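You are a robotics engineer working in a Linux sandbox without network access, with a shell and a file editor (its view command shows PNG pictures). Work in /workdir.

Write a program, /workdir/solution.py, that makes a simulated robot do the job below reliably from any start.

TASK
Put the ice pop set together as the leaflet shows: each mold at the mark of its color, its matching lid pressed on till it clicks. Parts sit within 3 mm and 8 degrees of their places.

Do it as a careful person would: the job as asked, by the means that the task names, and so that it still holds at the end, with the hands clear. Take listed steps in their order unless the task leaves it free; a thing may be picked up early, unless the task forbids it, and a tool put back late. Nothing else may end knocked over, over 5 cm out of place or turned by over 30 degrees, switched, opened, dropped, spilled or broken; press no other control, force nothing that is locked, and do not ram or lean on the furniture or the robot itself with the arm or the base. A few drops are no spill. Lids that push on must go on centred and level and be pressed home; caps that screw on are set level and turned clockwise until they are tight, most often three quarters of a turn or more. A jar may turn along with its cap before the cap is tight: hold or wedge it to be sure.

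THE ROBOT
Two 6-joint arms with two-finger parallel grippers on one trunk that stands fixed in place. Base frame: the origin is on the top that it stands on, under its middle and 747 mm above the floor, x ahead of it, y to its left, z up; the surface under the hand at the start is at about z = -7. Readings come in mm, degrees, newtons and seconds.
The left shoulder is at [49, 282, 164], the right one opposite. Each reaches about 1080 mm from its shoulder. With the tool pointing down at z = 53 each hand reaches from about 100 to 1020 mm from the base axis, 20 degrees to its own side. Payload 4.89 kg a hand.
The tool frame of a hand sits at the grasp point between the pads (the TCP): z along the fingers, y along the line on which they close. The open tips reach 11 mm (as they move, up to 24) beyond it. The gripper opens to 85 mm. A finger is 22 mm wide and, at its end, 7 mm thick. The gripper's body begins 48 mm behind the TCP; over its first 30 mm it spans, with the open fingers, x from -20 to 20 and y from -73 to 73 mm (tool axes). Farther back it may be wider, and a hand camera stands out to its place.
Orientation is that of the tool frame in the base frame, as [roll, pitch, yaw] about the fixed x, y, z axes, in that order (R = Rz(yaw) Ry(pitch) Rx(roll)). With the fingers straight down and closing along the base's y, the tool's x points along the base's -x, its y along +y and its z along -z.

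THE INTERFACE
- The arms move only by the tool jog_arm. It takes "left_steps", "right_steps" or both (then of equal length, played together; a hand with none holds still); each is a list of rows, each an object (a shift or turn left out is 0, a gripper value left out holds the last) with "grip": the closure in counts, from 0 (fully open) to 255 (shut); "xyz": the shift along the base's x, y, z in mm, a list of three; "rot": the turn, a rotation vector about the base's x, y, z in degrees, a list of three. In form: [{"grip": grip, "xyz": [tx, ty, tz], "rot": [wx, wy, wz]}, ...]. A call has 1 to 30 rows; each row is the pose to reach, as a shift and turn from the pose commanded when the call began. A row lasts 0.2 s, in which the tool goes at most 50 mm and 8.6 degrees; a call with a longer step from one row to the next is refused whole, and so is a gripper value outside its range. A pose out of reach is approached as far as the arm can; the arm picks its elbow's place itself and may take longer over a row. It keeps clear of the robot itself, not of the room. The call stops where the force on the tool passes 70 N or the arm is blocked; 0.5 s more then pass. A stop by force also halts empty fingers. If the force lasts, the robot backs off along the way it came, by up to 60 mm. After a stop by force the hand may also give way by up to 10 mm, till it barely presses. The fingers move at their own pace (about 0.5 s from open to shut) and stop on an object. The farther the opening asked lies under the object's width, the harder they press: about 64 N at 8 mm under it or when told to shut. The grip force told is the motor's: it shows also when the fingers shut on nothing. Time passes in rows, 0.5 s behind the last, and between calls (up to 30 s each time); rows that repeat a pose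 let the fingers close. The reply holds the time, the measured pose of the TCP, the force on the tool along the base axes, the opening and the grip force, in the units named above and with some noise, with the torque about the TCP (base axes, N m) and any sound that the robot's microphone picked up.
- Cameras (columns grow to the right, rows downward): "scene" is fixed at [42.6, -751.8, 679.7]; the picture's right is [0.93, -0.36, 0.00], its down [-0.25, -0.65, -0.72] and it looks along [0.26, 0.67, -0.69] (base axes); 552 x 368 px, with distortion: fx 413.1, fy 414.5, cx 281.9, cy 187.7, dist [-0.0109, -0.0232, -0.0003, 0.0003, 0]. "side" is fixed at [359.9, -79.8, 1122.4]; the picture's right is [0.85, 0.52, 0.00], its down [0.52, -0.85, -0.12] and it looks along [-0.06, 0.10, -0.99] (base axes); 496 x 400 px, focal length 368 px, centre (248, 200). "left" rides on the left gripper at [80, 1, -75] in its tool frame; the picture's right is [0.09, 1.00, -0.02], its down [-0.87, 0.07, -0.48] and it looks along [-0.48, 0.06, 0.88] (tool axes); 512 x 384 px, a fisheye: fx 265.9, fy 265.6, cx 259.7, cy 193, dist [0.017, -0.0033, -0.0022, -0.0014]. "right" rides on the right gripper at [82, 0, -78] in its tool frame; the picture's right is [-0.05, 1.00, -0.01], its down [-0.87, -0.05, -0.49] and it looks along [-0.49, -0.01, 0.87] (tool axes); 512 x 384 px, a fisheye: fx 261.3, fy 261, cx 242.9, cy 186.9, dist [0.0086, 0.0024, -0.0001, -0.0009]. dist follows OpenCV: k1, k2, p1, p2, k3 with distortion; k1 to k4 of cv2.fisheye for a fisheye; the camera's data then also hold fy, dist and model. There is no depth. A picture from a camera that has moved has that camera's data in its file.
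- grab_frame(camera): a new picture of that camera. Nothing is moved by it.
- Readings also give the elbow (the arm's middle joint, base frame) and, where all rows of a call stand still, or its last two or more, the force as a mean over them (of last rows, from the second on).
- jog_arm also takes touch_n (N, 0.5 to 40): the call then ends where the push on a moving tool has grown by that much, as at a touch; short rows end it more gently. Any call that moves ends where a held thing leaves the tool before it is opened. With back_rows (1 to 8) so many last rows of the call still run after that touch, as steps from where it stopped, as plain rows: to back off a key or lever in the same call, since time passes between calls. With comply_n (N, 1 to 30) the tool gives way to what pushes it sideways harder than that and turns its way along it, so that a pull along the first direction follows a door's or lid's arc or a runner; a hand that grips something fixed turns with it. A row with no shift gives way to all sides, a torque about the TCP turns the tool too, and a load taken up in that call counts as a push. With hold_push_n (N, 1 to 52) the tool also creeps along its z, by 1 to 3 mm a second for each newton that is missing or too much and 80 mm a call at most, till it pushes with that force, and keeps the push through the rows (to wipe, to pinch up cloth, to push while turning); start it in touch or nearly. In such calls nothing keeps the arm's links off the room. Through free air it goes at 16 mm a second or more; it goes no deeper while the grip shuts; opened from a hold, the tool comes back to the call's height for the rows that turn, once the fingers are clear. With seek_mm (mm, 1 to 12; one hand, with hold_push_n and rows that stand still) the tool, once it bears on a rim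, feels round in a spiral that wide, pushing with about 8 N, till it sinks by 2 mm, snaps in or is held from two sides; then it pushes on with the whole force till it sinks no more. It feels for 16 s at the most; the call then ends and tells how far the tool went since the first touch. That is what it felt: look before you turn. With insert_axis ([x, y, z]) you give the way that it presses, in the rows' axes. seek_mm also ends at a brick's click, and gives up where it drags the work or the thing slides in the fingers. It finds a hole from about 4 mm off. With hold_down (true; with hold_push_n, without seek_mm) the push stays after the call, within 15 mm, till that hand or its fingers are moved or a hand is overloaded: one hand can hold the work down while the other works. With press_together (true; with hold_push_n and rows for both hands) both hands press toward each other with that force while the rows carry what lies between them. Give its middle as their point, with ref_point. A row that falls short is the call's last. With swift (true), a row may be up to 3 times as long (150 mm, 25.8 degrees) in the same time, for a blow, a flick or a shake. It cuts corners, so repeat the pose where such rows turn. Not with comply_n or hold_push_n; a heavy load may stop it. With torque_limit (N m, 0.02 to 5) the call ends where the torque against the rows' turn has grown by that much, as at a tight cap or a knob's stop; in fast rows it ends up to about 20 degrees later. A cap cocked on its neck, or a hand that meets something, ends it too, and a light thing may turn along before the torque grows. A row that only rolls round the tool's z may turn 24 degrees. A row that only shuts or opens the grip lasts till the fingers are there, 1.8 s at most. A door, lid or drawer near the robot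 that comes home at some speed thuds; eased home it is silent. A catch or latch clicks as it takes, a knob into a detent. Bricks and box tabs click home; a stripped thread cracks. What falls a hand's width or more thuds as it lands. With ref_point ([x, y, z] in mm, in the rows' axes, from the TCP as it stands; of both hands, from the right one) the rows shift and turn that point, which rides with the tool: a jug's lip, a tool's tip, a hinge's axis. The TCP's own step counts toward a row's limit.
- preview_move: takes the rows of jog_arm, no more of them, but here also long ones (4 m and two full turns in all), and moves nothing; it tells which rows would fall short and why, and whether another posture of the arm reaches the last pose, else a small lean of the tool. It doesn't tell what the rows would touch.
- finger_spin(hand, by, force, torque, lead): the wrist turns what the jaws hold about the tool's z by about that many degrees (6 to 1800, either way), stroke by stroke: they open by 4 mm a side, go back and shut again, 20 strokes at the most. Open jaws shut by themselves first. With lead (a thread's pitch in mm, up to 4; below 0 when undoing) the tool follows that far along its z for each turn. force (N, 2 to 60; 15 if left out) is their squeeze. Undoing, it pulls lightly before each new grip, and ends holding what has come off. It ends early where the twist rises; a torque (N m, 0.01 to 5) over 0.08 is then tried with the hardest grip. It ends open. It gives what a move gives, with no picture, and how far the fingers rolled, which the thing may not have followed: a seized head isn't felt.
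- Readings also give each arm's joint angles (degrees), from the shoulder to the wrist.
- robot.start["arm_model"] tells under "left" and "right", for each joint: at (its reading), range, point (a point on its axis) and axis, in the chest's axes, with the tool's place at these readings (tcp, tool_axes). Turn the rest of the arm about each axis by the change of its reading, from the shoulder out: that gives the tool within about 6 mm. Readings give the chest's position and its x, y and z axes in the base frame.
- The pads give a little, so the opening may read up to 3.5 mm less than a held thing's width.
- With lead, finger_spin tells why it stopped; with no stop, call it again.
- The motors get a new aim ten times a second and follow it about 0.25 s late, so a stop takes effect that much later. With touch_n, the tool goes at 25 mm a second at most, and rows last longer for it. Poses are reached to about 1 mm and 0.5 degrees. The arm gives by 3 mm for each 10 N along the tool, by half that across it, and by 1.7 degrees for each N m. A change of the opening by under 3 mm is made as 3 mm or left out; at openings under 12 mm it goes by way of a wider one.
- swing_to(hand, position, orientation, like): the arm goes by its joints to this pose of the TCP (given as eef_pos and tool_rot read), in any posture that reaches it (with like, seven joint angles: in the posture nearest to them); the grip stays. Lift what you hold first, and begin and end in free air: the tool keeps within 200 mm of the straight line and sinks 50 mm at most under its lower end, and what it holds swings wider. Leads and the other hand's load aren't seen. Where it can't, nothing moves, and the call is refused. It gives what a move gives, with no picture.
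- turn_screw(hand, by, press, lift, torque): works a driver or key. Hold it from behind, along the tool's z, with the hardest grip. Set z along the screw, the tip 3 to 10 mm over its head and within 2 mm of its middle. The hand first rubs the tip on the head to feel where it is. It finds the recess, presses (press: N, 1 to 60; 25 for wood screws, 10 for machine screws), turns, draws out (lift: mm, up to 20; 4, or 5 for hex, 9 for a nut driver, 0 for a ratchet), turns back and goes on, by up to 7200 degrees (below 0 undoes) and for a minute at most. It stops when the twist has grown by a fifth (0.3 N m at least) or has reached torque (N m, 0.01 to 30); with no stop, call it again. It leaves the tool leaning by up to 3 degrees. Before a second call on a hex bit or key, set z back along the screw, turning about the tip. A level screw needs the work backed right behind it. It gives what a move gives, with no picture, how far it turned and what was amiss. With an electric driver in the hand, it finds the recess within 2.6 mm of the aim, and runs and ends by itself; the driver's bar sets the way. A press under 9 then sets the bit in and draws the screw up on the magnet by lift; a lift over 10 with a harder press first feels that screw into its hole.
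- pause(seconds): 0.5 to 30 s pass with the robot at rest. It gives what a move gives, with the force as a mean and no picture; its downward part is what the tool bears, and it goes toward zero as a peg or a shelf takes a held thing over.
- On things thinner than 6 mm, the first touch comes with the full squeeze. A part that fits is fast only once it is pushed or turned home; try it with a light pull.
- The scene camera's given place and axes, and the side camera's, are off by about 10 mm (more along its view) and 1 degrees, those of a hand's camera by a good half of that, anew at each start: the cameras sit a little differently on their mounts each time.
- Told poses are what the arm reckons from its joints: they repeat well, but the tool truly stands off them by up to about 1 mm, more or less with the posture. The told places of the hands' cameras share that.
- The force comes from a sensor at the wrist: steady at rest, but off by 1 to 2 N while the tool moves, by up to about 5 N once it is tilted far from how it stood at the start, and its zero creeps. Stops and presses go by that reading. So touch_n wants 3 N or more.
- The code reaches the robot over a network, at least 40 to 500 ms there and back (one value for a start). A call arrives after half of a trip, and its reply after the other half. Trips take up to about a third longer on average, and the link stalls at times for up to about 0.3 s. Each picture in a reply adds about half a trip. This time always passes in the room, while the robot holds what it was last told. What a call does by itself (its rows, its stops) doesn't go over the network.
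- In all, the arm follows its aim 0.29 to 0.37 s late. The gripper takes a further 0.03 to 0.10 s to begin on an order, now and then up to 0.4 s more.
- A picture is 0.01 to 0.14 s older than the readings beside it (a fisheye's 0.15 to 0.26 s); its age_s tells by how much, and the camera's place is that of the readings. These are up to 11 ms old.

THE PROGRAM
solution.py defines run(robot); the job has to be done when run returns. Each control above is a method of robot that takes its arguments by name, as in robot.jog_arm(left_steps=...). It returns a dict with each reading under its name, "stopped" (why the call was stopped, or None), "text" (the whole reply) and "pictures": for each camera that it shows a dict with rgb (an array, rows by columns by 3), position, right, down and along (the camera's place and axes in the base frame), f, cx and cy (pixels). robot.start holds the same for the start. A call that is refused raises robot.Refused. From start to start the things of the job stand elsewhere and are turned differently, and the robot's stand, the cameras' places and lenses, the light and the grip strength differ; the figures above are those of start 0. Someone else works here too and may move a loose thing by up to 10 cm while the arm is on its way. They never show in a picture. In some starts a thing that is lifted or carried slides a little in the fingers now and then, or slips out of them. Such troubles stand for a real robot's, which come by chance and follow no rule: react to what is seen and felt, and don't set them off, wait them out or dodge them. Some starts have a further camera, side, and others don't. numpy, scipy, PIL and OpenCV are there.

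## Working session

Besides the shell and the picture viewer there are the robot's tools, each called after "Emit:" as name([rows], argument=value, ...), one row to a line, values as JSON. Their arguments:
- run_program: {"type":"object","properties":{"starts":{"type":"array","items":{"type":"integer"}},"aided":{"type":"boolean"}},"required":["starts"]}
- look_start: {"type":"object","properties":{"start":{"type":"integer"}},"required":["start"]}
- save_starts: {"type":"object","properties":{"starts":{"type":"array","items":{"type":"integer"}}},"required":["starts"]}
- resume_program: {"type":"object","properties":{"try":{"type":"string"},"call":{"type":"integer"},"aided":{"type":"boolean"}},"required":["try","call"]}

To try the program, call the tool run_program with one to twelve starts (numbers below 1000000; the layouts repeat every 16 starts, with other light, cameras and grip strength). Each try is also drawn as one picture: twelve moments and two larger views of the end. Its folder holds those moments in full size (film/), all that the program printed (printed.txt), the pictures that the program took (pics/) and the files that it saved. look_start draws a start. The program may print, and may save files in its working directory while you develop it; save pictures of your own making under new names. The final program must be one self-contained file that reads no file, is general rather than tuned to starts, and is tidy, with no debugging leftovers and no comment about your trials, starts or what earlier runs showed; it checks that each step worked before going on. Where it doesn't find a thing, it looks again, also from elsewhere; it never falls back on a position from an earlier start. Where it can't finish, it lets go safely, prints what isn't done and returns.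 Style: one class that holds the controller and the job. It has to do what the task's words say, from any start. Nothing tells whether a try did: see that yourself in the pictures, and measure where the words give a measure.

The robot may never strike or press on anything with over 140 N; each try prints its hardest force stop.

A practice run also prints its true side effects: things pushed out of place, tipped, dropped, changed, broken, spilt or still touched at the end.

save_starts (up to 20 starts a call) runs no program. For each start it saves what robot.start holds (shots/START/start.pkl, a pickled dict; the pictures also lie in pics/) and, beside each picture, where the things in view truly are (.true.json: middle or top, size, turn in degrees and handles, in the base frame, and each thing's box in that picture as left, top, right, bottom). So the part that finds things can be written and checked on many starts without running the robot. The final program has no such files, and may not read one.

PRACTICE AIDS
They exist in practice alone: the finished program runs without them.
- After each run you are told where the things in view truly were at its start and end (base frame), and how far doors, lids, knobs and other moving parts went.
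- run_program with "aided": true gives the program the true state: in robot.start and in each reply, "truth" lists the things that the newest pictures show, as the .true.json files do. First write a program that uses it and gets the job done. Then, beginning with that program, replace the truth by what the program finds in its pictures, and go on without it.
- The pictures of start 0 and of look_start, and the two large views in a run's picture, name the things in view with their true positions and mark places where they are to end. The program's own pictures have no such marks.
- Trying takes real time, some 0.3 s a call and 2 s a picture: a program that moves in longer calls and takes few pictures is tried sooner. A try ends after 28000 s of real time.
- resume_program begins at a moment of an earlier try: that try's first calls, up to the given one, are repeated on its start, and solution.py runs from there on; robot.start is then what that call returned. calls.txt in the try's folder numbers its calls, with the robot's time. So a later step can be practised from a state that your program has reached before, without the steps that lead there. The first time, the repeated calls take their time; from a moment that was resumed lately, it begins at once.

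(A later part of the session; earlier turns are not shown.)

```bash
cd /workdir && cat src/20_arm.py src/30_see.py
```

```text
    # ------------------------------------------------------------ the arms' model

    def tool(self, hand):
        rotation = Rotation.from_euler("xyz", self.reading[f"{hand}_tool_rot"], degrees=True)
        return pose_of(rotation.as_matrix(), self.reading[f"{hand}_eef_pos"])

    def joints(self, hand):
        return np.delete(self.reading[f"{hand}_joint angles"], 2)

    def opening(self, hand):
        return self.reading[f"{hand}_width"]

    def chain(self, hand, joints):
        """The tool's pose at these joint angles, the elbow, the wrist and the arm's inward axis."""
        side = SIDE[hand]
        heading = turn(-side * joints[0] * Z)
        inward = -side * heading[:3, 1]
        elbow = self.shoulder[hand] + UPPER_ARM * (heading @ turn(joints[1] * Y))[:3, 2]
        wrist = elbow + FOREARM * (heading @ turn((joints[1] + joints[2]) * Y))[:3, 2]
        tool = (shift(wrist + WRIST_OFFSET * inward) @ heading
                @ turn((joints[1] + joints[2] - joints[3]) * Y) @ shift(WRIST_LINK * X)
                @ turn(side * (joints[4] - 90) * X) @ turn(side * joints[5] * Z)
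                @ DOWN @ shift(TOOL_LENGTH * Z))
        return tool, elbow, wrist, inward

    def solve(self, hand, tool):
        """The joint angles for a pose of the tool, or None if it is out of reach."""
        side = SIDE[hand]
        centre = apply(tool, -TOOL_LENGTH * Z) - self.shoulder[hand]
        radius = length(centre[:2])
        if radius < WRIST_OFFSET + 30:
            return None
        heading = np.degrees(np.arctan2(centre[1], centre[0])
                             + side * np.arcsin(WRIST_OFFSET / radius))
        local = turn(-heading * Z) @ tool @ DOWN
        pitch, roll = np.arctan2(local[0, 2], local[2, 2]), np.arcsin(np.clip(-local[1, 2], -1, 1))
        out = np.sqrt(radius ** 2 - WRIST_OFFSET ** 2) - WRIST_LINK * np.cos(pitch)
        up = centre[2] + WRIST_LINK * np.sin(pitch)
        cosine = (out ** 2 + up ** 2 - UPPER_ARM ** 2 - FOREARM ** 2) / (2 * UPPER_ARM * FOREARM)
        if not -0.97 < cosine < 0.93 or abs(roll) > np.radians(72):
            return None
        bend = np.arccos(cosine)
        lean = np.arctan2(out, up) - np.arctan2(FOREARM * np.sin(bend), UPPER_ARM + FOREARM * cosine)
        joints = np.r_[-side * heading, np.degrees(
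            [lean, bend, lean + bend - pitch, np.pi / 2 + side * roll,
             side * np.arctan2(local[1, 0], local[1, 1])])]
        low, high = self.limits[hand].T
        return joints if np.all((joints >= low) & (joints <= high)) else None

    def body(self, hand, joints=None, opening=None, load=None):
        """The arm as groups of spheres; what isn't given is as it is now."""
        joints = self.joints(hand) if joints is None else joints
        opening = self.opening(hand) if opening is None else opening
        tool, elbow, wrist, inward = self.chain(hand, joints)
        shoulder, centre = self.shoulder[hand], apply(tool, -TOOL_LENGTH * Z)
        foot = rod(shoulder - 150 * Z, shoulder, 66)
        upper = np.r_[rod(shoulder + 60 * inward, shoulder + 150 * inward, 66),
                      rod(shoulder + 138 * inward, elbow + 138 * inward, 54)]
        fore = np.r_[rod(elbow + 20 * inward, elbow + 150 * inward, 62), rod(elbow, wrist, 46)]
        head = np.r_[rod(wrist, wrist + WRIST_OFFSET * inward, 43),
                     rod(1.3 * (wrist + WRIST_OFFSET * inward) - 0.3 * centre, centre, 43),
                     rod(apply(tool, -275 * Z), apply(tool, -180 * Z), 43)]
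        gripper = moved(tool, gripper_spheres(round(opening)))
        if load is not None:
            gripper = np.r_[gripper, moved(tool, load)]
        links = np.r_[foot, upper, fore, head]
        return SimpleNamespace(foot=foot, upper=upper, fore=fore, head=head, gripper=gripper,
                               whole=np.r_[links, gripper], padded=np.r_[grown(links, 25), gripper])

    def load(self, hand):
        """Spheres on what the hand holds, in the tool's axes."""
        thing = self.held[hand]
        return None if thing is None else moved(thing.in_tool, self.spheres(thing))

    def clearance(self, arm, other, boxes):
        """The least room between an arm and the things, the table, the other arm and itself."""
        outer = np.r_[grown(np.r_[arm.fore, arm.head], 8), arm.gripper]
        return min(box_gap(np.r_[outer, arm.upper], boxes), sphere_gap(outer, TRUNK),
                   sphere_gap(grown(np.r_[arm.upper, arm.fore, arm.head], 25), other.whole),
                   sphere_gap(arm.gripper, other.padded),
                   sphere_gap(np.r_[arm.head, arm.gripper], grown(np.r_[arm.foot, arm.upper], 25)),
                   sphere_gap(arm.gripper, arm.fore),
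                   5 * (outer[:, 2] - outer[:, 3] - self.table).min(),
                   *(((point - outer[:, :3]) @ outward - outer[:, 3]).min()
                     for point, outward in self.bounds.values()))

    def room_at(self, hand, tool, other, boxes, opening=None, load=None):
        joints = self.solve(hand, tool)
        if joints is None:
            return -np.inf
        return self.clearance(self.body(hand, joints, opening, load), other, boxes)

    def route(self, hand, goal):
        """Poses of the tool along a free way to the goal, or None."""
        start, end = self.joints(hand), self.solve(hand, goal)
        if end is None:
            return None
        other, boxes, load = self.body(OTHER[hand]), self.obstacles(), self.load(hand)
        ends = [self.tool(hand), goal]

        def room(joints):
            return self.clearance(self.body(hand, joints, load=load), other, boxes)

        def way(corners, margin, slope):
            poses = []
            for a, b in zip(corners, corners[1:]):
                for joints in np.linspace(a, b, int(np.abs((b - a) / [2, 2, 2, 4, 4, 6]).max()) + 2)[1:]:
                    poses.append(self.chain(hand, joints)[0])
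                    wanted = min(gap - 1.5 + slope * length(poses[-1][:3, 3] - pose[:3, 3])
                                 for gap, pose in zip(end_gaps, ends))
                    if room(joints) < min(wanted, margin):
                        return None
            return poses

        end_gaps = [room(start), room(end)]
        lifts = sorted(product((0, 50, 110, 190), repeat=2), key=sum)
        if length((ends[1] - ends[0])[:2, 3]) > 60:
            lowest = [(self.body(hand, joints, load=load).gripper @ [0, 0, 1, -1]).min()
                      for joints in (start, end)]
            lifts = [*(np.maximum(self.table + CRUISE - np.array(lowest), 0) + lifts[:6]), *lifts]
        for care, attempt in product(((25, 0.15), (10, 0.04)), range(120)):
            over = [shift(lift * Z) @ pose for lift, pose in zip(lifts[attempt % len(lifts)], ends)]
            corners = [self.solve(hand, pose) for pose in over]
            corners = [joints for joints in corners if joints is not None]
            if attempt >= len(lifts):
                detour = (start + end) / 2 + self.rng.normal(0, [20, 15, 20, 25, 20, 50])
                if self.solve(hand, self.chain(hand, detour)[0]) is None or abs(detour[5]) > 170:
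                    continue
                corners.insert(len(corners) // 2, detour)
            poses = way([start, *corners, end], *care)
            if poses:
                return poses
        return None

    # ------------------------------------------------------------ moving

    def take_reading(self, reading):
        """Keep a reply, and keep track of clicks and of what the hands hold."""
        self.reading = reading
        click = any(sound in str(reading.get("heard")) for sound in ("snap", "click"))
        for hand, thing in self.held.items():
            if thing is not None:
                thing.pose = self.tool(hand) @ thing.in_tool
                thing.clicked |= click and thing.kind == "lid"
                if self.opening(hand) < max(thing.width - 6, thing.width / 3):
                    self.held[hand], thing.in_tool, thing.merit = None, None, 0.0
                    thing.pose[2, 3] += self.table + 25 - apply(thing.pose, self.middle(thing))[2]
                    raise RuntimeError(f"the {thing.name} has slipped from the {hand} hand")

    def jog(self, hand, rows, **options):
        """One call of jog_arm. Returns why it was stopped, or None."""
        try:
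            self.take_reading(self.robot.jog_arm(**{f"{hand}_steps": rows}, **options))
        except self.robot.Refused as refusal:
            raise RuntimeError(f"a move was refused: {refusal}") from refusal
        return self.reading["stopped"]

    def follow(self, hand, poses, step=40.0, **options):
        """Lead the tool through the poses. Returns why it was stopped, or None."""
        fine = [pose for a, b in zip([self.tool(hand), *poses], poses)
                for pose in straight(a, b, step / 5, 1.4)]
        stations = [self.tool(hand)]
        for pose in fine:
            offset, vector = difference(stations[-1], pose)
            if length(offset) > 0.8 * step or length(vector) > 6 or pose is fine[-1]:
                stations.append(pose)
        for first in range(0, len(stations) - 1, 29):
            steps = [difference(stations[first], pose) for pose in stations[first + 1:first + 30]]
            rows = [{"xyz": offset.tolist(), "rot": vector.tolist()} for offset, vector in steps]
            stopped = self.jog(hand, rows + rows[-1:], **options)
            if stopped:
                return stopped
        return None

    def arrive(self, hand, poses, **options):
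        stopped = self.follow(hand, poses, **options)
        offset, vector = difference(self.tool(hand), poses[-1])
        if stopped or length(offset) > 6 or length(vector) > 3:
            raise RuntimeError(f"the {hand} hand fell short: {stopped or 'no room for the arm'}")

    def travel(self, hand, goal):
        poses = self.route(hand, goal)
        if poses is None:
            raise RuntimeError(f"the {hand} hand finds no free way")
        self.arrive(hand, poses)

    def trim(self, hand, goal):
        """Take out what a move has missed."""
        for _ in range(3):
            offset, vector = difference(self.tool(hand), goal)
            if length(offset) < 0.3 and length(vector) < 0.2:
                return
            self.arrive(hand, [goal], step=15)

    def set_opening(self, hand, opening):
        self.jog(hand, [{"grip": int(np.clip(round((85.3 - opening) * 2.99), 0, 255))}])

    def back_off(self):
        """Raise a hand that has been left in a tight spot."""
        for hand in HANDS:
            other, boxes, load = self.body(OTHER[hand]), self.obstacles(), self.load(hand)
            tools = [self.tool(hand), shift(50 * Z) @ self.tool(hand)]
            here, above = (self.room_at(hand, tool, other, boxes, load=load) for tool in tools)
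            if here < min(above, 3):
                self.follow(hand, tools[1:], step=6, touch_n=8)

    def parking(self, hand):
        """A pose at which an arm is out of the other's way."""
        boxes = self.obstacles()
        for x, y in ((400, 400), (370, 340), (340, 285))[0 if self.surveyed else 2:]:
            goal = shift([x, y * SIDE[hand], 460 if self.held[hand] is None else 220]) @ DOWN
            if self.room_at(hand, goal, SimpleNamespace(whole=TRUNK, padded=TRUNK), boxes) > 25:
                break
        return goal

    def parked(self, hand):
        return self.body(hand, self.solve(hand, self.parking(hand)))

    def park(self, hand):
        """Take an arm out of the way. The other one goes first if it hems this one in."""
        goal = self.parking(hand)
        if length(self.tool(hand)[:3, 3] - goal[:3, 3]) > 10:
            if self.route(hand, goal) is None:
                self.travel(OTHER[hand], self.parking(OTHER[hand]))
            self.travel(hand, goal)

    # ------------------------------------------------------------ seeing

    def picture(self, hand):
        self.take_reading(self.robot.pause(seconds=0.5))
        shot = self.robot.grab_frame(camera=hand)["pictures"][hand]
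        axes = Rotation.from_matrix(np.array([shot["right"], shot["down"], shot["along"]]).T)
        view = SimpleNamespace(
            hand=hand, raw=shot["rgb"], told=pose_of(axes.as_matrix(), shot["position"]),
            focal=np.array([shot["f"], shot["fy"]]), centre=np.array([shot["cx"], shot["cy"]]),
            lens=np.r_[shot["dist"][::-1], 1.0],
            robot=np.r_[self.body("left").whole, self.body("right").whole, TRUNK])
        return self.develop(view)

    def develop(self, view):
        """Apply what is known of the camera's mount and color cast to a view."""
        view.pose = view.told @ self.mount[view.hand]
        balanced = (view.raw * self.gains[view.hand] / 255).astype(np.float32)
        view.rgb = cv2.GaussianBlur(balanced, (0, 0), 0.6)
        view.hsv = cv2.cvtColor(view.rgb, cv2.COLOR_RGB2HSV)
        return view

    def look(self, hand, target, distance, heading, dip, reserved=()):
        """A view of the target from the free viewpoint that is nearest to the one asked for.

        The viewpoint also leaves room for the other arm in the reserved postures.
        """
        others, boxes = [self.body(OTHER[hand]), *reserved], self.obstacles()
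        changes = sorted(product((0, 60, 130), (0, 25, -25, 55, -55, 90, -90), (0, -15, 15, -30)),
                         key=lambda change: np.abs(change) @ [0.6, 1, 1.5])
        tools = (shift(target) @ turn((heading + aside) * Z) @ turn((dip + steeper - 90) * Y)
                 @ shift((distance + farther) * Z) @ turn(29 * Y) @ DOWN @ shift([-81, 0, 77])
                 for farther, aside, steeper in changes)
        free = (tool for tool in tools
                if all(self.room_at(hand, tool, other, boxes) > 15 for other in others))
        for tool in islice(free, 0, 20, 4):
            poses = self.route(hand, tool)
            if poses:
                self.arrive(hand, poses)
                return self.picture(hand)
        raise RuntimeError(f"the {hand} camera finds no free viewpoint")

    @staticmethod
    def visible(view, points, boxes):
        """Which points lie in the picture, behind neither a box nor the robot."""
        eye, pixels = view.pose[:3, 3], project(view, points)
        rays, spheres = unit(points - eye), view.robot[:, :3] - eye
        along = rays @ spheres.T
        behind_robot = (((spheres ** 2).sum(1) - along ** 2 < (view.robot[:, 3] + 1.5) ** 2)
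                        & (along > 25) & (along < length(points - eye)[:, None] + 5))
        return (np.all((pixels > 4) & (pixels < np.subtract(view.raw.shape[1::-1], 5)), axis=1)
                & (rays @ view.pose[:3, 2] > 0.53) & ~behind_robot.any(1)
                & ~screened(boxes, eye, points))

    def blobs(self, view, color, z, least, most, level=0.5):
        """Patches of a color whose area, taken to lie at height z, is within the bounds."""
        mask = (likeness(view.hsv, color) > level).astype(np.uint8)
        mask = cv2.morphologyEx(mask, cv2.MORPH_CLOSE, np.ones((3, 3), np.uint8))
        count, labels, stats, centres = cv2.connectedComponentsWithStats(mask)
        found = []
        for label in range(1, count):
            point = at_height(view, centres[label], z)
            area = stats[label, 4] * (length(point - view.pose[:3, 3]) / view.focal[0]) ** 2
            if least < area < most:
                found.append(SimpleNamespace(color=color, pixel=centres[label], point=point,
                                             size=stats[label, 4], mask=labels == label, view=view))
        return found

    def painted(self, thing, pose):
        """The pieces of a thing that show by their color, and these colors."""
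        if thing is self.frame:
            return [prism(28, 12, 0.2, -0.1, 0, MARKS[self.slots[color][0]]) * self.scale
                    for color in COLORS], COLORS
        pieces = self.pieces(thing, pose)
        return pieces, [thing.color] * len(pieces)

    def edges(self, view, thing, pose, boxes, reach):
        """Seek the picture's edges within reach (pixels) of the thing's outline at this pose."""
        eye = view.pose[:3, 3]
        pieces, colors = self.painted(thing, pose)
        spacing = 5.0 if thing.kind in ("stand", "block") else 2.0
        local_eye = apply(inverse(pose), eye)
        points, normals, numbers = outline(pieces, local_eye, spacing)
        pale = (thing.kind == "mold") & (numbers == 0)
        pale[pale] = glancing(MOLD_FACES, local_eye / self.scale, (points - normals)[pale] / self.scale)
        points, normals = apply(pose, points), normals @ pose[:3, :3].T
        visible = self.visible(view, points, boxes)
        blends = screened(self.boxes([self.twin(thing)]), eye, 4 * (points + 1.5 * normals) - 3 * eye)
        seen = visible & ~pale & ~blends
        if seen.sum() < 12 or length(pose[:3, 3] - eye) > SIGHT:
            return None
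        points, normals, colors = points[seen], normals[seen], np.array(colors)[numbers[seen]]
        pixel_size = np.maximum(length(points - eye) / view.focal[0], 0.7)
        steps = np.arange(-reach - 2.5, reach + 2.6, 0.5)
        across = normals[:, None] * np.outer(pixel_size, steps)[..., None]
        strips = sample(view.rgb, project(view, points[:, None] + across))
        hsv = cv2.cvtColor(strips, cv2.COLOR_RGB2HSV)
        inside = np.zeros(hsv.shape[:2])
        for color in set(colors):
            inside[colors == color] = likeness(hsv[colors == color], color)
        fall = np.clip(inside[:, :-8] - inside[:, 8:], 0, 1)
        change = strips[:, 5:-3] - strips[:, 3:-5]
        contrast = length(change - 0.6 * change.mean(2, keepdims=True))
        strength = contrast * np.minimum(fall, 0.5) * (1 - 0.5 * (steps[4:-4] / (reach + 0.5)) ** 2)
        rows, best = np.arange(len(points)), strength[:, 1:-1].argmax(1) + 1
        before, peak, after = (contrast[rows, best + k] for k in (-1, 0, 1))
        fraction = np.clip((after - before) / np.maximum(4 * peak - 2 * (before + after), 1e-6), -1, 1)
        return SimpleNamespace(points=points, normals=normals, pixel_size=pixel_size,
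                               miss=steps[best + 4] + fraction / 2, share=visible.mean(),
                               sure=np.clip((fall[rows, best] - 0.1) / 0.3, 0, 1))

    def fit(self, thing, guess, views, slack, reach=8, axes=np.eye(3)):
        """Fit a thing's outline to the views, with so much slack along and about the axes.

        The result has the pose, the share of the seen outline that lies on edges (score), how much
        more of it does than doesn't (merit) and the greatest share that one view shows (seen).
        """
        boxes = self.boxes(other for other in self.things if other is not thing)
        pose, strayed, prior = guess, np.zeros(6), np.diag(1.0 / np.square(slack))
        for reach in [r for r in (24, 16, 12, 8, 8, 5, 5, 3, 3, 2, 2) if r <= reach]:
            found = [e for e in (self.edges(view, thing, pose, boxes, reach) for view in views) if e]
            pivot = apply(pose, self.middle(thing))
            matrix, pull = prior.copy(), -prior @ strayed
            for e in found:
                levers = np.radians(np.cross(e.points - pivot, e.normals))
                slopes = np.c_[e.normals @ axes, levers @ axes] / e.pixel_size[:, None]
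                weights = 0.3 * e.sure / (1 + (3 * e.miss / reach) ** 2) / reach
                matrix += slopes.T * weights @ slopes
                pull += slopes.T * weights @ e.miss
            step = np.linalg.solve(matrix, pull)
            strayed += step
            pose = shift(pivot + axes @ step[:3]) @ turn(axes @ step[3:]) @ shift(-pivot) @ pose
        hits = [e.sure * (np.abs(e.miss) < 1.2) for e in found]
        return SimpleNamespace(pose=pose, middle=apply(pose, self.middle(thing)),
                               score=np.concatenate(hits).mean() if hits else 0.0,
                               merit=sum((hit - 0.5) @ (1 / e.pixel_size) for hit, e in zip(hits, found)),
                               seen=max((e.share for e in found), default=0.0))

    def find_marks(self, view, z):
        """The pose at height z that explains most marks in a view, and each color's slot."""
        blobs = [blob for color in COLORS for blob in self.blobs(view, color, z, 90, 650, 0.25)]
        marks = MARKS * self.scale
        best = (0.0, None, {})
        for one, two in combinations(blobs, 2):
            seen = two.point - one.point
            for i, j in product(self.slots[one.color], self.slots[two.color]):
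                span = marks[j] - marks[i]
                if i == j or one.color == two.color or abs(length(seen) / length(span) - 1) > 0.18:
                    continue
                spread = marks * length(seen) / length(span)
                angle = np.degrees(np.arctan2(np.cross(span, seen)[2], span @ seen))
                pose = shift(one.point) @ turn(angle * Z) @ shift(-spread[i])
                gaps = cdist([blob.point for blob in blobs], apply(pose, spread))
                near = {blobs[b].color: (k, gaps[b, k]) for k, b in enumerate(gaps.argmin(0))
                        if gaps[b, k] < 10 and k in self.slots[blobs[b].color]}
                merit = sum(1 - gap / 30 for _, gap in near.values())
                if len(near) >= 4 and merit > best[0]:
                    best = (merit, pose, {color: [k] for color, (k, _) in near.items()})
        return best[1:]

    def overlap(self, blob, thing, pose):
        """How alike a blob and the thing's silhouette are, their middles laid on each other."""
        mask = np.zeros(blob.mask.shape, np.uint8)
        for piece in self.pieces(thing, pose):
            corners = np.round(8 * project(blob.view, apply(pose, piece))).astype(np.int32)
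            cv2.fillConvexPoly(mask, cv2.convexHull(corners), 1, shift=3)
        pixels = cv2.findNonZero(mask)
        if pixels is None:
            return 0.0
        pixels = np.round(pixels[:, 0] - pixels.mean(0) + blob.pixel).astype(int)
        columns, rows = np.clip(pixels, 0, np.subtract(mask.shape[::-1], 1)).T
        common = blob.mask[rows, columns].sum()
        return common / (len(pixels) + blob.size - common)

    def sites(self, thing, views, resting):
        """Blobs that may show the thing, with the tilts that it may have and its middle for each.

        A resting thing's height is known. Any other is placed where the rays of two blobs meet.
        """
        bounds = (250, 9000) if thing.color in COLORS else (12000, 70000)
        blobs = [blob for view in views
                 for blob in self.blobs(view, thing.color, self.table + 30, *bounds, level=0.35)
                 if length(blob.point - view.pose[:3, 3]) < SIGHT]
        if resting:
            for blob in blobs:
                yield [blob], [(tilt, at_height(blob.view, blob.pixel, self.table + self.scale * z))
                               for tilt, z in RESTS[thing.kind]]
        else:
            for pair, point in crossings(blobs):
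                yield pair, [(tilt, point) for tilt in TILTS]

    def spot(self, thing, views, taken, resting):
        """The good fits of a thing anywhere in the views, but for at the places taken."""
        slack, reach = (RESTING if resting else FREE, 12) if thing.color in COLORS else (LEVEL, 24)
        fits = [self.fit(thing, self.seat(thing, slot), views, FREE, reach)
                for slot in range(0 if resting else 6)]
        for blobs, options in self.sites(thing, views, resting):
            explained = taken + [fit.middle for fit in fits if fit.score > 0.85]
            if any(length(place - point) < 15 for place in explained for _, point in options):
                continue
            guesses = []
            for tilt, point in options:
                if np.any(point < [-100, -760, self.table - 10]) or np.any(point > [850, 760, 200]):
                    continue
                poses = [shift(point) @ turn(yaw * Z) @ turn(tilt) @ shift(-self.middle(thing))
                         for yaw in range(0, 360 if length(tilt) % 180 else 180, 15)]
                merits = np.array([np.mean([self.overlap(blob, thing, pose) for blob in blobs])
                                   for pose in poses])
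                peaks = merits >= np.maximum(np.roll(merits, 1), np.roll(merits, -1)).clip(0.4)
                guesses += [(merits[k], poses[k]) for k in np.flatnonzero(peaks)]
            for _, pose in sorted(guesses, key=lambda guess: -guess[0])[:4]:
                pose = self.fit(thing, pose, [blob.view for blob in blobs], slack, reach).pose
                fits.append(self.fit(thing, pose, views, slack, 5))
        return [fit for fit in fits if fit.seen > 0.6 and fit.score > 0.62]

    def find_leaflet(self, views):
        """The pose of the leaflet's page, from the two bold stands that are drawn on it; or None."""
        blobs = [blob for view in views for level in (0.15, 0.5)
                 for blob in self.blobs(view, "teal", self.table + 100, 150, 6000, level)]
        points = [point for _, point in crossings(blobs) if point[0] > 450]
        span, best = DRAWINGS[0] - DRAWINGS[1], (30, None)
        for upper, lower in product(points, repeat=2):
            seen = upper - lower
            size = length(seen) / length(span)
            heading = turn(np.degrees(np.arctan2(seen[1], seen[0]) - np.arctan2(span[1], span[0])) * Z)
            feet = [upper, lower] - apply(heading, DRAWINGS * size)
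            miss = np.abs(feet[:, 2] - self.table).sum()
            if 0.85 < size < 1.15 and heading[0, 1] > 0.85 and miss < best[0]:
                best = (miss, shift([*feet[0, :2], self.table]) @ heading @ turn(LEAFLET_SLOPE * X))
        return best[1]

    def find_wall(self, views, heading):
        """A point on the table's left edge, along which a wall stands, and its outward normal."""
        offsets = np.arange(500.0, 780.0, 2)
        ranked = []
        for yaw in heading + np.arange(-8, 8.1, 0.5):
            line = apply(shift([330, 0, self.table]) @ turn(yaw * Z), np.linspace(-200 * X, 200 * X, 80))
            sharpness = 0
            for view in views:
                strip = sample(view.rgb, project(view, line[:, None] + np.outer(offsets, Y)))
                strip = cv2.blur(np.log(strip + 0.05), (1, 7))
                step = strip[:, 4:] - strip[:, :-4]
                sharpness += length(step[:, 4:-4] - (step[:, 8:] + step[:, :-8]) / 2).clip(0, 0.06).mean(0)
            ranked.append((sharpness.max(), yaw, offsets[6 + sharpness.argmax()]))
        _, yaw, offset = max(ranked)
        return np.array([330, offset, 0]), turn(yaw * Z)[:3, 1]
```

```bash
cd /workdir && cat src/40_know.py src/50_plan.py src/70_job.py src/90_main.py
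```

```text
    # ------------------------------------------------------------ getting to know the scene

    def read_marks(self, hand):
        """Find the frame on the table and read which color belongs to which hole."""
        for x, y, heading in ((440, 0, 0), (440, 120, -30), (440, -120, 30), (330, 0, 0),
                              (520, 0, 40), (350, 200, 0), (350, -200, 0)):
            view = self.look(hand, [x, y, self.table], 470, heading, 78)
            smooth = cv2.blur(view.raw, (5, 5)).reshape(-1, 3)
            white = smooth[smooth.min(1) >= np.percentile(smooth.min(1), 99)].mean(0)
            self.gains[hand] = white.mean() / white
            pose, slots = self.find_marks(self.develop(view), self.table + FRAME_ON_TABLE)
            if len(slots) == 6:
                self.slots = slots
            if pose is not None and len(self.slots["red"]) == 1:
                self.frame.pose = pose
                return
        raise RuntimeError("the frame's marks aren't found")

    def sight_marks(self, hand):
        """Views of the frame from all round, each with the pixels of the marks' middles."""
        sightings = []
        for distance, heading, dip in ((400, 0, 85), (290, 0, 55), (270, -55, 60), (260, -110, 78),
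                                       (255, -50, 95), (255, 50, 95), (260, 110, 78), (270, 55, 60)):
            view = self.look(hand, self.frame.pose[:3, 3], distance, heading, dip)
            pose, _ = self.find_marks(view, self.frame.pose[2, 3])
            if pose is not None:
                result = self.fit(self.frame, pose, [view], FREE, 12)
                if result.score > 0.7 and result.seen > 0.7:
                    self.frame.pose = pose
                    sightings.append((view, result.pose))
        return sightings

    def solve_mounts(self, sightings):
        """Fit the cameras' mounts, the set's scale and the frame's pose as each hand saw it.

        Returns these and the worst view's miss in pixels.
        """
        def unpack(values):
            return [(shift(v[:3]) @ turn(v[3:6]), shift(v[6:9]) @ turn(v[9] * Z))
                    for v in values[1:].reshape(-1, 10)]

        def misses(values):
            rows = []
            for (mount, frame), seen in zip(unpack(values), sightings.values()):
                for view, pose in seen:
                    mounted = SimpleNamespace(**{**vars(view), "pose": view.told @ mount})
                    rows.append(project(mounted, apply(frame, MARKS * values[0]))
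                                - project(view, apply(pose, MARKS * self.scale)))
            return np.ravel(rows)

        guess = [self.scale]
        for seen in sightings.values():
            pose = seen[-1][1]
            guess += [0] * 6 + [*pose[:3, 3], np.degrees(np.arctan2(pose[1, 0], pose[0, 0]))]
        result = least_squares(misses, guess, x_scale="jac")
        worst = length(result.fun.reshape(-1, 6, 2)).mean(1).max()
        return unpack(result.x), result.x[0], worst

    def calibrate(self):
        """Learn the cameras' mounts and color casts, the set's scale and the table's height."""
        sightings = {}
        for hand in HANDS:
            self.park(OTHER[hand])
            for _ in range(4):
                self.read_marks(hand)
                seen = self.sight_marks(hand)
                if len(seen) >= 6 and self.solve_mounts({hand: seen})[2] < 1.2:
                    break
            else:
                raise RuntimeError(f"the {hand} camera's views of the frame don't agree")
            sightings[hand] = seen
            bar = np.linspace(-80 * X, 80 * X, 9)[None]
            white = np.concatenate([sample(view.raw, project(view, apply(pose, bar)))[0]
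                                    for view, pose in seen]) + 1.0
            self.gains[hand] = np.median(white.mean(1, keepdims=True) / white, axis=0)
        solved, self.scale, _ = self.solve_mounts(sightings)
        self.mount = {hand: mount for hand, (mount, _) in zip(HANDS, solved)}
        self.frame.pose = solved[-1][1]
        self.table = np.mean([frame[2, 3] for _, frame in solved]) - FRAME_ON_TABLE * self.scale

    def notice(self, views):
        """Bring the poses of the loose things up to date."""
        for color in ("wood", "teal", *COLORS):
            things = [thing for thing in self.things
                      if thing.color == color and not thing.seated and thing.in_tool is None]
            claims, taken, doubtful = [], [], []
            for thing in things:
                sure = False
                if thing.pose is not None:
                    fit = self.fit(thing, thing.pose, views, RESTING if color in COLORS else LEVEL, 5)
                    if fit.seen > 0.7 and fit.score > 0.7 and fit.merit > thing.merit / 2:
                        claims.append((max(fit.merit, thing.merit), thing, fit.pose))
                    elif fit.seen < 0.5 or fit.score > 0.35:
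                        claims.append((thing.merit, thing, thing.pose))
                    elif color not in COLORS:
                        claims.append((0.0, thing, thing.pose))
                    sure = fit.seen > 0.7 and fit.score > 0.85
                if sure:
                    taken.append(fit.middle)
                if not sure or fit.merit < 50:
                    doubtful.append(thing)
            claims += [(fit.merit, thing, fit.pose) for thing in doubtful
                       for fit in self.spot(thing, views, taken, resting=True)]
            taken = []
            for thing in things:
                thing.pose, thing.merit = None, 0.0
            for merit, thing, pose in sorted(claims, key=lambda claim: -claim[0]):
                middle = apply(pose, self.middle(thing))
                if thing.pose is None and all(length((middle - place)[:2]) > 25 for place in taken):
                    thing.pose, thing.merit = pose, merit
                    taken.append(middle)

    def make_way(self, hand):
        """Give a camera a free view."""
        if self.held[OTHER[hand]] is None or self.held[OTHER[hand]] is self.frame:
            self.park(OTHER[hand])

    def sweep(self, hand):
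        """Look over the middle of the table and the hand's side of it."""
        self.make_way(hand)
        side, views = SIDE[hand], []
        for x, y, distance, heading, dip in ((280, 0, 470, 0, 90), (330, 330, 420, 0, 92),
                                             (500, 300, 420, -20, 75)):
            views.append(self.look(hand, [x, side * y, self.table], distance, side * heading, dip))
            if len(views) != 2:
                self.notice(views)
        return views

    def survey(self):
        """Find the leaflet, the loose things and the walls."""
        views = []
        for y, distance in ((-80, 480), (80, 480), (0, 380), (180, 400), (-160, 400)):
            views.append(self.look("right", [660, y, 110], distance, 0, 45))
            self.leaflet.pose = self.find_leaflet(views)
            if self.leaflet.pose is not None:
                break
        else:
            raise RuntimeError("the leaflet isn't found")
        ahead = unit(self.leaflet.pose[:3, 1] * [1, 1, 0])
        self.bounds["far"] = (self.leaflet.pose[:3, 3] + 230 * ahead, ahead)
        self.sweep("right")
        self.surveyed = True
        self.bounds["left"] = self.find_wall(self.sweep("left"), np.degrees(np.arcsin(ahead[1])))

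    def inspect(self, thing, hand, target):
        """Look closely at a place from two sides. Returns the views and the best fit of the thing."""
        self.make_way(hand)
        away = target - self.shoulder[hand]
        heading = np.degrees(np.arctan2(away[1], away[0])) + 10 * thing.troubles * self.rng.normal()
        distance = 250 if thing.color in COLORS else 330
        views = [self.look(hand, target, distance, heading + aside, 68) for aside in (-65, 65)]
        self.notice(views)
        if thing is self.frame:
            guesses = [self.find_marks(view, self.table + z)[0] for view in views for z in (20, 50, 80)]
            if thing.seated:
                guesses = [self.find_marks(view, thing.pose[2, 3])[0] for view in views]
            fits = [self.fit(thing, pose, views, LEVEL if thing.seated else FREE, 16)
                    for pose in guesses if pose is not None]
        else:
            twin = self.twin(thing)
            loose = twin and twin.merit > 50 and not twin.seated
            taken = [apply(twin.pose, self.middle(twin))] if loose else []
            fits = self.spot(thing, views, taken, resting=True)
            if thing.color in COLORS and not any(fit.score > 0.8 for fit in fits):
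                fits += self.spot(thing, views, taken, resting=False)
        return views, max((fit for fit in fits if fit.score > 0.62), key=lambda fit: fit.merit, default=None)

    def locate(self, thing):
        """Find a thing where it was last seen, or else anywhere. Returns close views of it."""
        hands = [hand for hand in HANDS if self.held[hand] is None]
        places = [] if thing.pose is None else [apply(thing.pose, self.middle(thing))]
        visited, sweeps = [], list(hands)
        while (places or sweeps) and len(visited) < 8:
            if places:
                visited.append(np.minimum(places.pop(0), [np.inf, np.inf, self.table + 80]))
                hand = max(hands, key=lambda hand: SIDE[hand] * visited[-1][1])
                views, fit = self.inspect(thing, hand, visited[-1])
                if fit and length((fit.middle - visited[-1])[:2]) < 60:
                    thing.pose, thing.merit = thing.pose if thing.seated else fit.pose, fit.merit
                    self.relocate(thing, fit.pose)
                    return views
                found = [fit.middle] if fit else []
            else:
                views = self.sweep(sweeps.pop(0 if thing.kind == "mold" else -1))
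                found = [] if thing.pose is None else [apply(thing.pose, self.middle(thing))]
            for place in found + self.clues(thing, views):
                if all(length((place - other)[:2]) > 50 for other in visited + places):
                    places.append(place)
        raise RuntimeError(f"the {thing.name} isn't found")

    def clues(self, thing, views):
        """Places where something of the thing's color shows that nothing known accounts for."""
        if thing is self.frame:
            poses = [self.find_marks(view, self.table + 50)[0] for view in views]
            return [pose[:3, 3] for pose in poses if pose is not None]
        twin = self.twin(thing)
        known = [apply(twin.pose, z * Z) for z in (20, 50, 80) if twin and twin.pose is not None]
        if thing.color in COLORS:
            known.append(apply(self.frame.pose, MARKS[self.slots[thing.color][0]] * self.scale))
        leaflet = self.boxes([self.leaflet])
        blobs = [blob for view in views
                 for blob in self.blobs(view, thing.color, self.table + 30, 200, 70000)
                 if np.all(np.abs(blob.point[:2] - [350, 0]) < [450, 700])
                 and self.visible(view, blob.point[None], leaflet)[0]
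                 and all(length(np.cross(unit(blob.point - view.pose[:3, 3]), blob.point - point)) > 20
                         for point in known)]
        return [blob.point for blob in sorted(blobs, key=lambda blob: -blob.size)[:3]]

    # ------------------------------------------------------------ planning

    def top_grasps(self, thing):
        """The two grasps from straight above. A grasp has the tool's pose in the thing's axes."""
        tips, width, spare = TOP_GRASPS[thing.kind]
        width *= self.scale
        tool = shift((tips * self.scale + tip_reach(width)) * Z) @ DOWN
        return [SimpleNamespace(tool=tool @ turn(flip * Z), width=width, opening=width + spare, cost=0.0)
                for flip in (0, 180)]

    def side_grasps(self, thing):
        """Grasps across a part, from roughly above, as deep as what it lies on allows."""
        floor = max(apply(thing.pose, np.concatenate(self.pieces(thing)))[:, 2].min() - 1, self.table)
        leans = [0] if thing.pose[2, 2] > 0.9 else [0, 11, -11, 22, -22]
        for (z, widths, cost), face, lean, pitch, flip in product(
                WAISTS[thing.kind], range(4), leans, range(-48, 85, 12), (0, 180)):
            width = widths[face % 2] * self.scale
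            tool = (shift(z * self.scale * Z) @ turn((90 * face + lean) * Z) @ turn((90 + pitch) * X)
                    @ turn((90 + flip) * Z))
            across, closing, ahead, height = (thing.pose @ tool)[2]
            if ahead < -0.55:
                spare = height - floor - 3 - 11 * abs(across) - (width / 2 + 14) * abs(closing)
                depth = min(spare / -ahead, 13)
                if depth > 1.5:
                    tilt = np.degrees(np.arccos(min(-ahead, 1)))
                    yield SimpleNamespace(
                        tool=tool @ shift((depth - tip_reach(width)) * Z), width=width,
                        opening=width + 16, cost=4 + cost + (lean / 6) ** 2 + tilt / 9 + 10 / depth)

    def approach_room(self, hand, tool, opening, other, boxes):
        """The least room on the straight way in along the fingers."""
        room = np.inf
        for back in np.linspace(0, APPROACH, 4):
            room = min(room, self.room_at(hand, tool @ shift(-back * Z), other, boxes, opening))
            if room < 0:
                break
        return room

    def ranked_grasps(self, thing):
        """The free grasps of a thing where it is, as (cost, hand, grasp), the best first."""
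        grasps = [] if thing is self.frame else list(self.side_grasps(thing))
        own = self.boxes([thing])
        grasps = [grasp for grasp in grasps if box_gap(
            moved(thing.pose @ grasp.tool, gripper_spheres(round(grasp.width + 12))), own) > 0]
        if thing.pose[2, 2] > 0.6:
            grasps += self.top_grasps(thing)
        boxes, ranked = self.obstacles(thing), []
        for hand in HANDS:
            other = self.parked(OTHER[hand])
            for grasp in grasps:
                tool = thing.pose @ grasp.tool
                room = self.approach_room(hand, tool, grasp.opening, other, boxes)
                if -3 < room < 4:
                    grasp = SimpleNamespace(tool=grasp.tool, width=grasp.width, opening=grasp.width + 9,
                                            cost=grasp.cost + 4)
                    room = self.approach_room(hand, tool, grasp.opening, other, boxes)
                if room > 1.2:
                    reach_over = (max(0, 50 - SIDE[hand] * tool[1, 3]) / 140) ** 2
                    variety = thing.troubles * self.rng.random()
                    ranked.append((grasp.cost + reach_over + variety + 40 / min(room, 12), hand, grasp))
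        return sorted(ranked, key=lambda choice: choice[0])

    def seat(self, thing, slot=None):
        """The pose at which a thing belongs, or that which it would have in another slot."""
        if thing is self.frame:
            return self.stand.pose @ shift(FRAME_ON_STAND * self.scale * Z)
        hole = HOLES[self.slots[thing.color][0] if slot is None else slot]
        sunk = FLANGE if thing.kind == "mold" else FLANGE - RIM + PLATE
        return self.frame.pose @ shift((hole - sunk * Z) * self.scale)

    def easiest_turn(self, hand, thing, grasp, pose, yaws):
        """The pose, turned by one of the yaws, at which the hand sets a thing down best; or None."""
        beneath = [self.frame, self.twin(thing) if thing.kind == "lid" else None]
        other, boxes, best = self.parked(OTHER[hand]), self.obstacles(thing, *beneath), (-np.inf, None)
        for yaw in yaws:
            turned = pose_of((turn(yaw * Z) @ pose)[:3, :3], pose[:3, 3])
            room = min(self.room_at(hand, shift(up * Z) @ turned @ grasp.tool, other, boxes,
                                    grasp.width + RELEASE) for up in (0, 30, HOVER))
            if room > 1.5:
                merit = min(room, 20) - abs(self.solve(hand, turned @ grasp.tool)[5]) / 10
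                best = max(best, (merit, turned), key=lambda choice: choice[0])
        return best[1]

    def meeting(self, giver, thing, held):
        """A pose at which the giver can hand a part over, and the taker's grasp; or None."""
        taker, boxes, best = OTHER[giver], self.obstacles(thing), (7, None)
        wrist = -held.tool[:3, 2]
        roll = turn(np.degrees(np.arctan2(wrist[1], -wrist[0])) * Z)
        for place, heading, tilt in product(MEETINGS, (0, 25, -25), (45, 25, 65)):
            pose = (shift(place + self.table * Z) @ turn((heading + 90 * SIDE[taker]) * Z)
                    @ turn(tilt * Y) @ roll @ shift(-self.middle(thing)))
            joints = self.solve(giver, pose @ held.tool)
            if joints is None or box_gap(moved(pose, rod(0 * Z, 100 * Z, 30)), boxes) < 25:
                continue
            for grasp in self.top_grasps(thing):
                room = self.approach_room(taker, pose @ grasp.tool, grasp.opening,
                                          self.body(giver, joints, held.width), boxes)
                if room > best[0]:
                    other = self.body(taker, self.solve(taker, pose @ grasp.tool), grasp.width)
                    room = min(room, self.approach_room(giver, pose @ held.tool, held.width + RELEASE,
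                                                        other, boxes))
                if room > best[0] + 1:
                    best = (room, (pose, grasp))
            if best[0] > 12:
                break
        return best[1]

    def next_step(self, hand, thing, grasp):
        """With this grasp, the step that brings a thing nearer to its seat; or None."""
        tips = apply(grasp.tool, tip_reach(grasp.width) * Z)
        if grasp.tool[2, 2] < -0.6 and tips[2] > (TOP_GRASPS[thing.kind][0] - 5) * self.scale:
            seat = self.easiest_turn(hand, thing, grasp, self.seat(thing), (0, 180))
            return None if seat is None else partial(self.set_in, hand, seat)
        if thing is self.frame or grasp.tool[2, 0] > 0 or self.easiest_turn(
                OTHER[hand], thing, self.top_grasps(thing)[0], self.seat(thing), (0, 180)) is None:
            return None
        plan = self.meeting(hand, thing, grasp)
        return plan and partial(self.hand_over, hand, *plan)

    def choices(self, thing):
        """Hands and grasps to try: first the good ones that lead on, then the best of all."""
        ranked = self.ranked_grasps(thing)
        yield from islice(((hand, grasp) for cost, hand, grasp in ranked[:30]
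                           if cost < ranked[0][0] + 9 and self.next_step(hand, thing, grasp)), 4)
        yield from ((hand, grasp) for _, hand, grasp in ranked[:6])


    def pushes(self, thing):
        """Strokes (hand, start, shift) that push a lying part into the open, the best first."""
        boxes, spheres = self.obstacles(thing), moved(thing.pose, self.spheres(thing))
        middle = apply(thing.pose, self.middle(thing))
        strokes = []
        for heading in range(0, 360, 20):
            way = turn(heading * Z)[:3, 0]
            gaps = [box_gap(moved(shift(way * far), spheres), boxes) for far in (0, 15, 30, STROKE)]
            if min(gaps) > min(gaps[0], 0) - 2:
                outlying = length((middle + STROKE * way)[:2] - [400, 0])
                strokes.append((outlying / 3 - min(gaps[-1], 50) + 5 * self.rng.random(), heading, way))
        for _, heading, way in sorted(strokes):
            behind = ((middle - spheres[:, :3]) @ way).max() + 20
            tips = np.r_[(middle - behind * way)[:2], max(middle[2] - 8, self.table + 9)]
            stroke = (STROKE + 10) * way
            for lean, hand, spin in product((0 * X, 22 * X, -22 * X, 22 * Y, -22 * Y), HANDS, range(4)):
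                tool = (shift(tips) @ turn(heading * Z) @ turn(lean) @ turn(90 * spin * Z) @ DOWN
                        @ shift(-tip_reach(0) * Z))
                other = self.parked(OTHER[hand])
                if all(self.approach_room(hand, shift(part * stroke) @ tool, 0, other, boxes) > 3
                       for part in (0, 0.5, 1)):
                    yield hand, tool, stroke
    # ------------------------------------------------------------ the job

    def fetch(self, thing):
        """Find a thing and pick it up, unless it turns out to be home already."""
        if thing.clicked:
            self.note_seated(thing)
            return
        views = self.locate(thing)
        if thing is self.frame and (self.stand.pose is None or thing.pose[2, 3] < self.table + 30):
            self.locate(self.stand)
        elif thing.kind != "lid":
            self.check_seated(thing, views)
        if not thing.seated:
            self.pick(thing)

    def bring_home(self, thing):
        """Take one step after another, each from the state at hand, till a thing is seated."""
        failures = 0
        for _ in range(16):
            hand = next((hand for hand in HANDS if self.held[hand] is not None), None)
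            try:
                self.back_off()
                if hand is None:
                    self.fetch(thing)
                else:
                    step = (self.held[hand] is thing and failures < 3
                            and self.next_step(hand, thing, self.grasp_of(hand)))
                    (step or partial(self.lay_down, hand))()
                failures = 0
            except RuntimeError as trouble:
                print(f"{thing.name}: {trouble}")
                failures += 1
                thing.troubles = min(thing.troubles + 1, 5)
            if thing.seated or failures > 5:
                return

    @staticmethod
    def insist(step):
        for _ in range(2):
            try:
                return step()
            except RuntimeError as trouble:
                print(f"Looking again: {trouble}")
        return step()

    def assemble(self):
        self.insist(self.calibrate)
        self.insist(self.survey)
        for group in [[self.frame]] + [[self.parts[kind, color] for color in colors]
                                       for kind, colors in STEPS]:
            for thing in group * 2:
                if not thing.seated:
                    self.bring_home(thing)
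            if not all(thing.seated for thing in group):
                raise RuntimeError("a step of the leaflet can't be finished")

    def run(self):
        try:
            self.assemble()
        except RuntimeError as trouble:
            print(f"Giving up: {trouble}")
        for hand in HANDS * 2:
            try:
                if self.held[hand] is not None:
                    self.lay_down(hand)
                self.park(hand)
            except RuntimeError as trouble:
                print(f"While withdrawing: {trouble}")
        left = [thing.name for thing in (self.frame, *self.parts.values()) if not thing.seated]
        print("Not in place: " + ", ".join(left) if left else "The set is put together.")


def run(robot):
    IcePopJob(robot).run()
```

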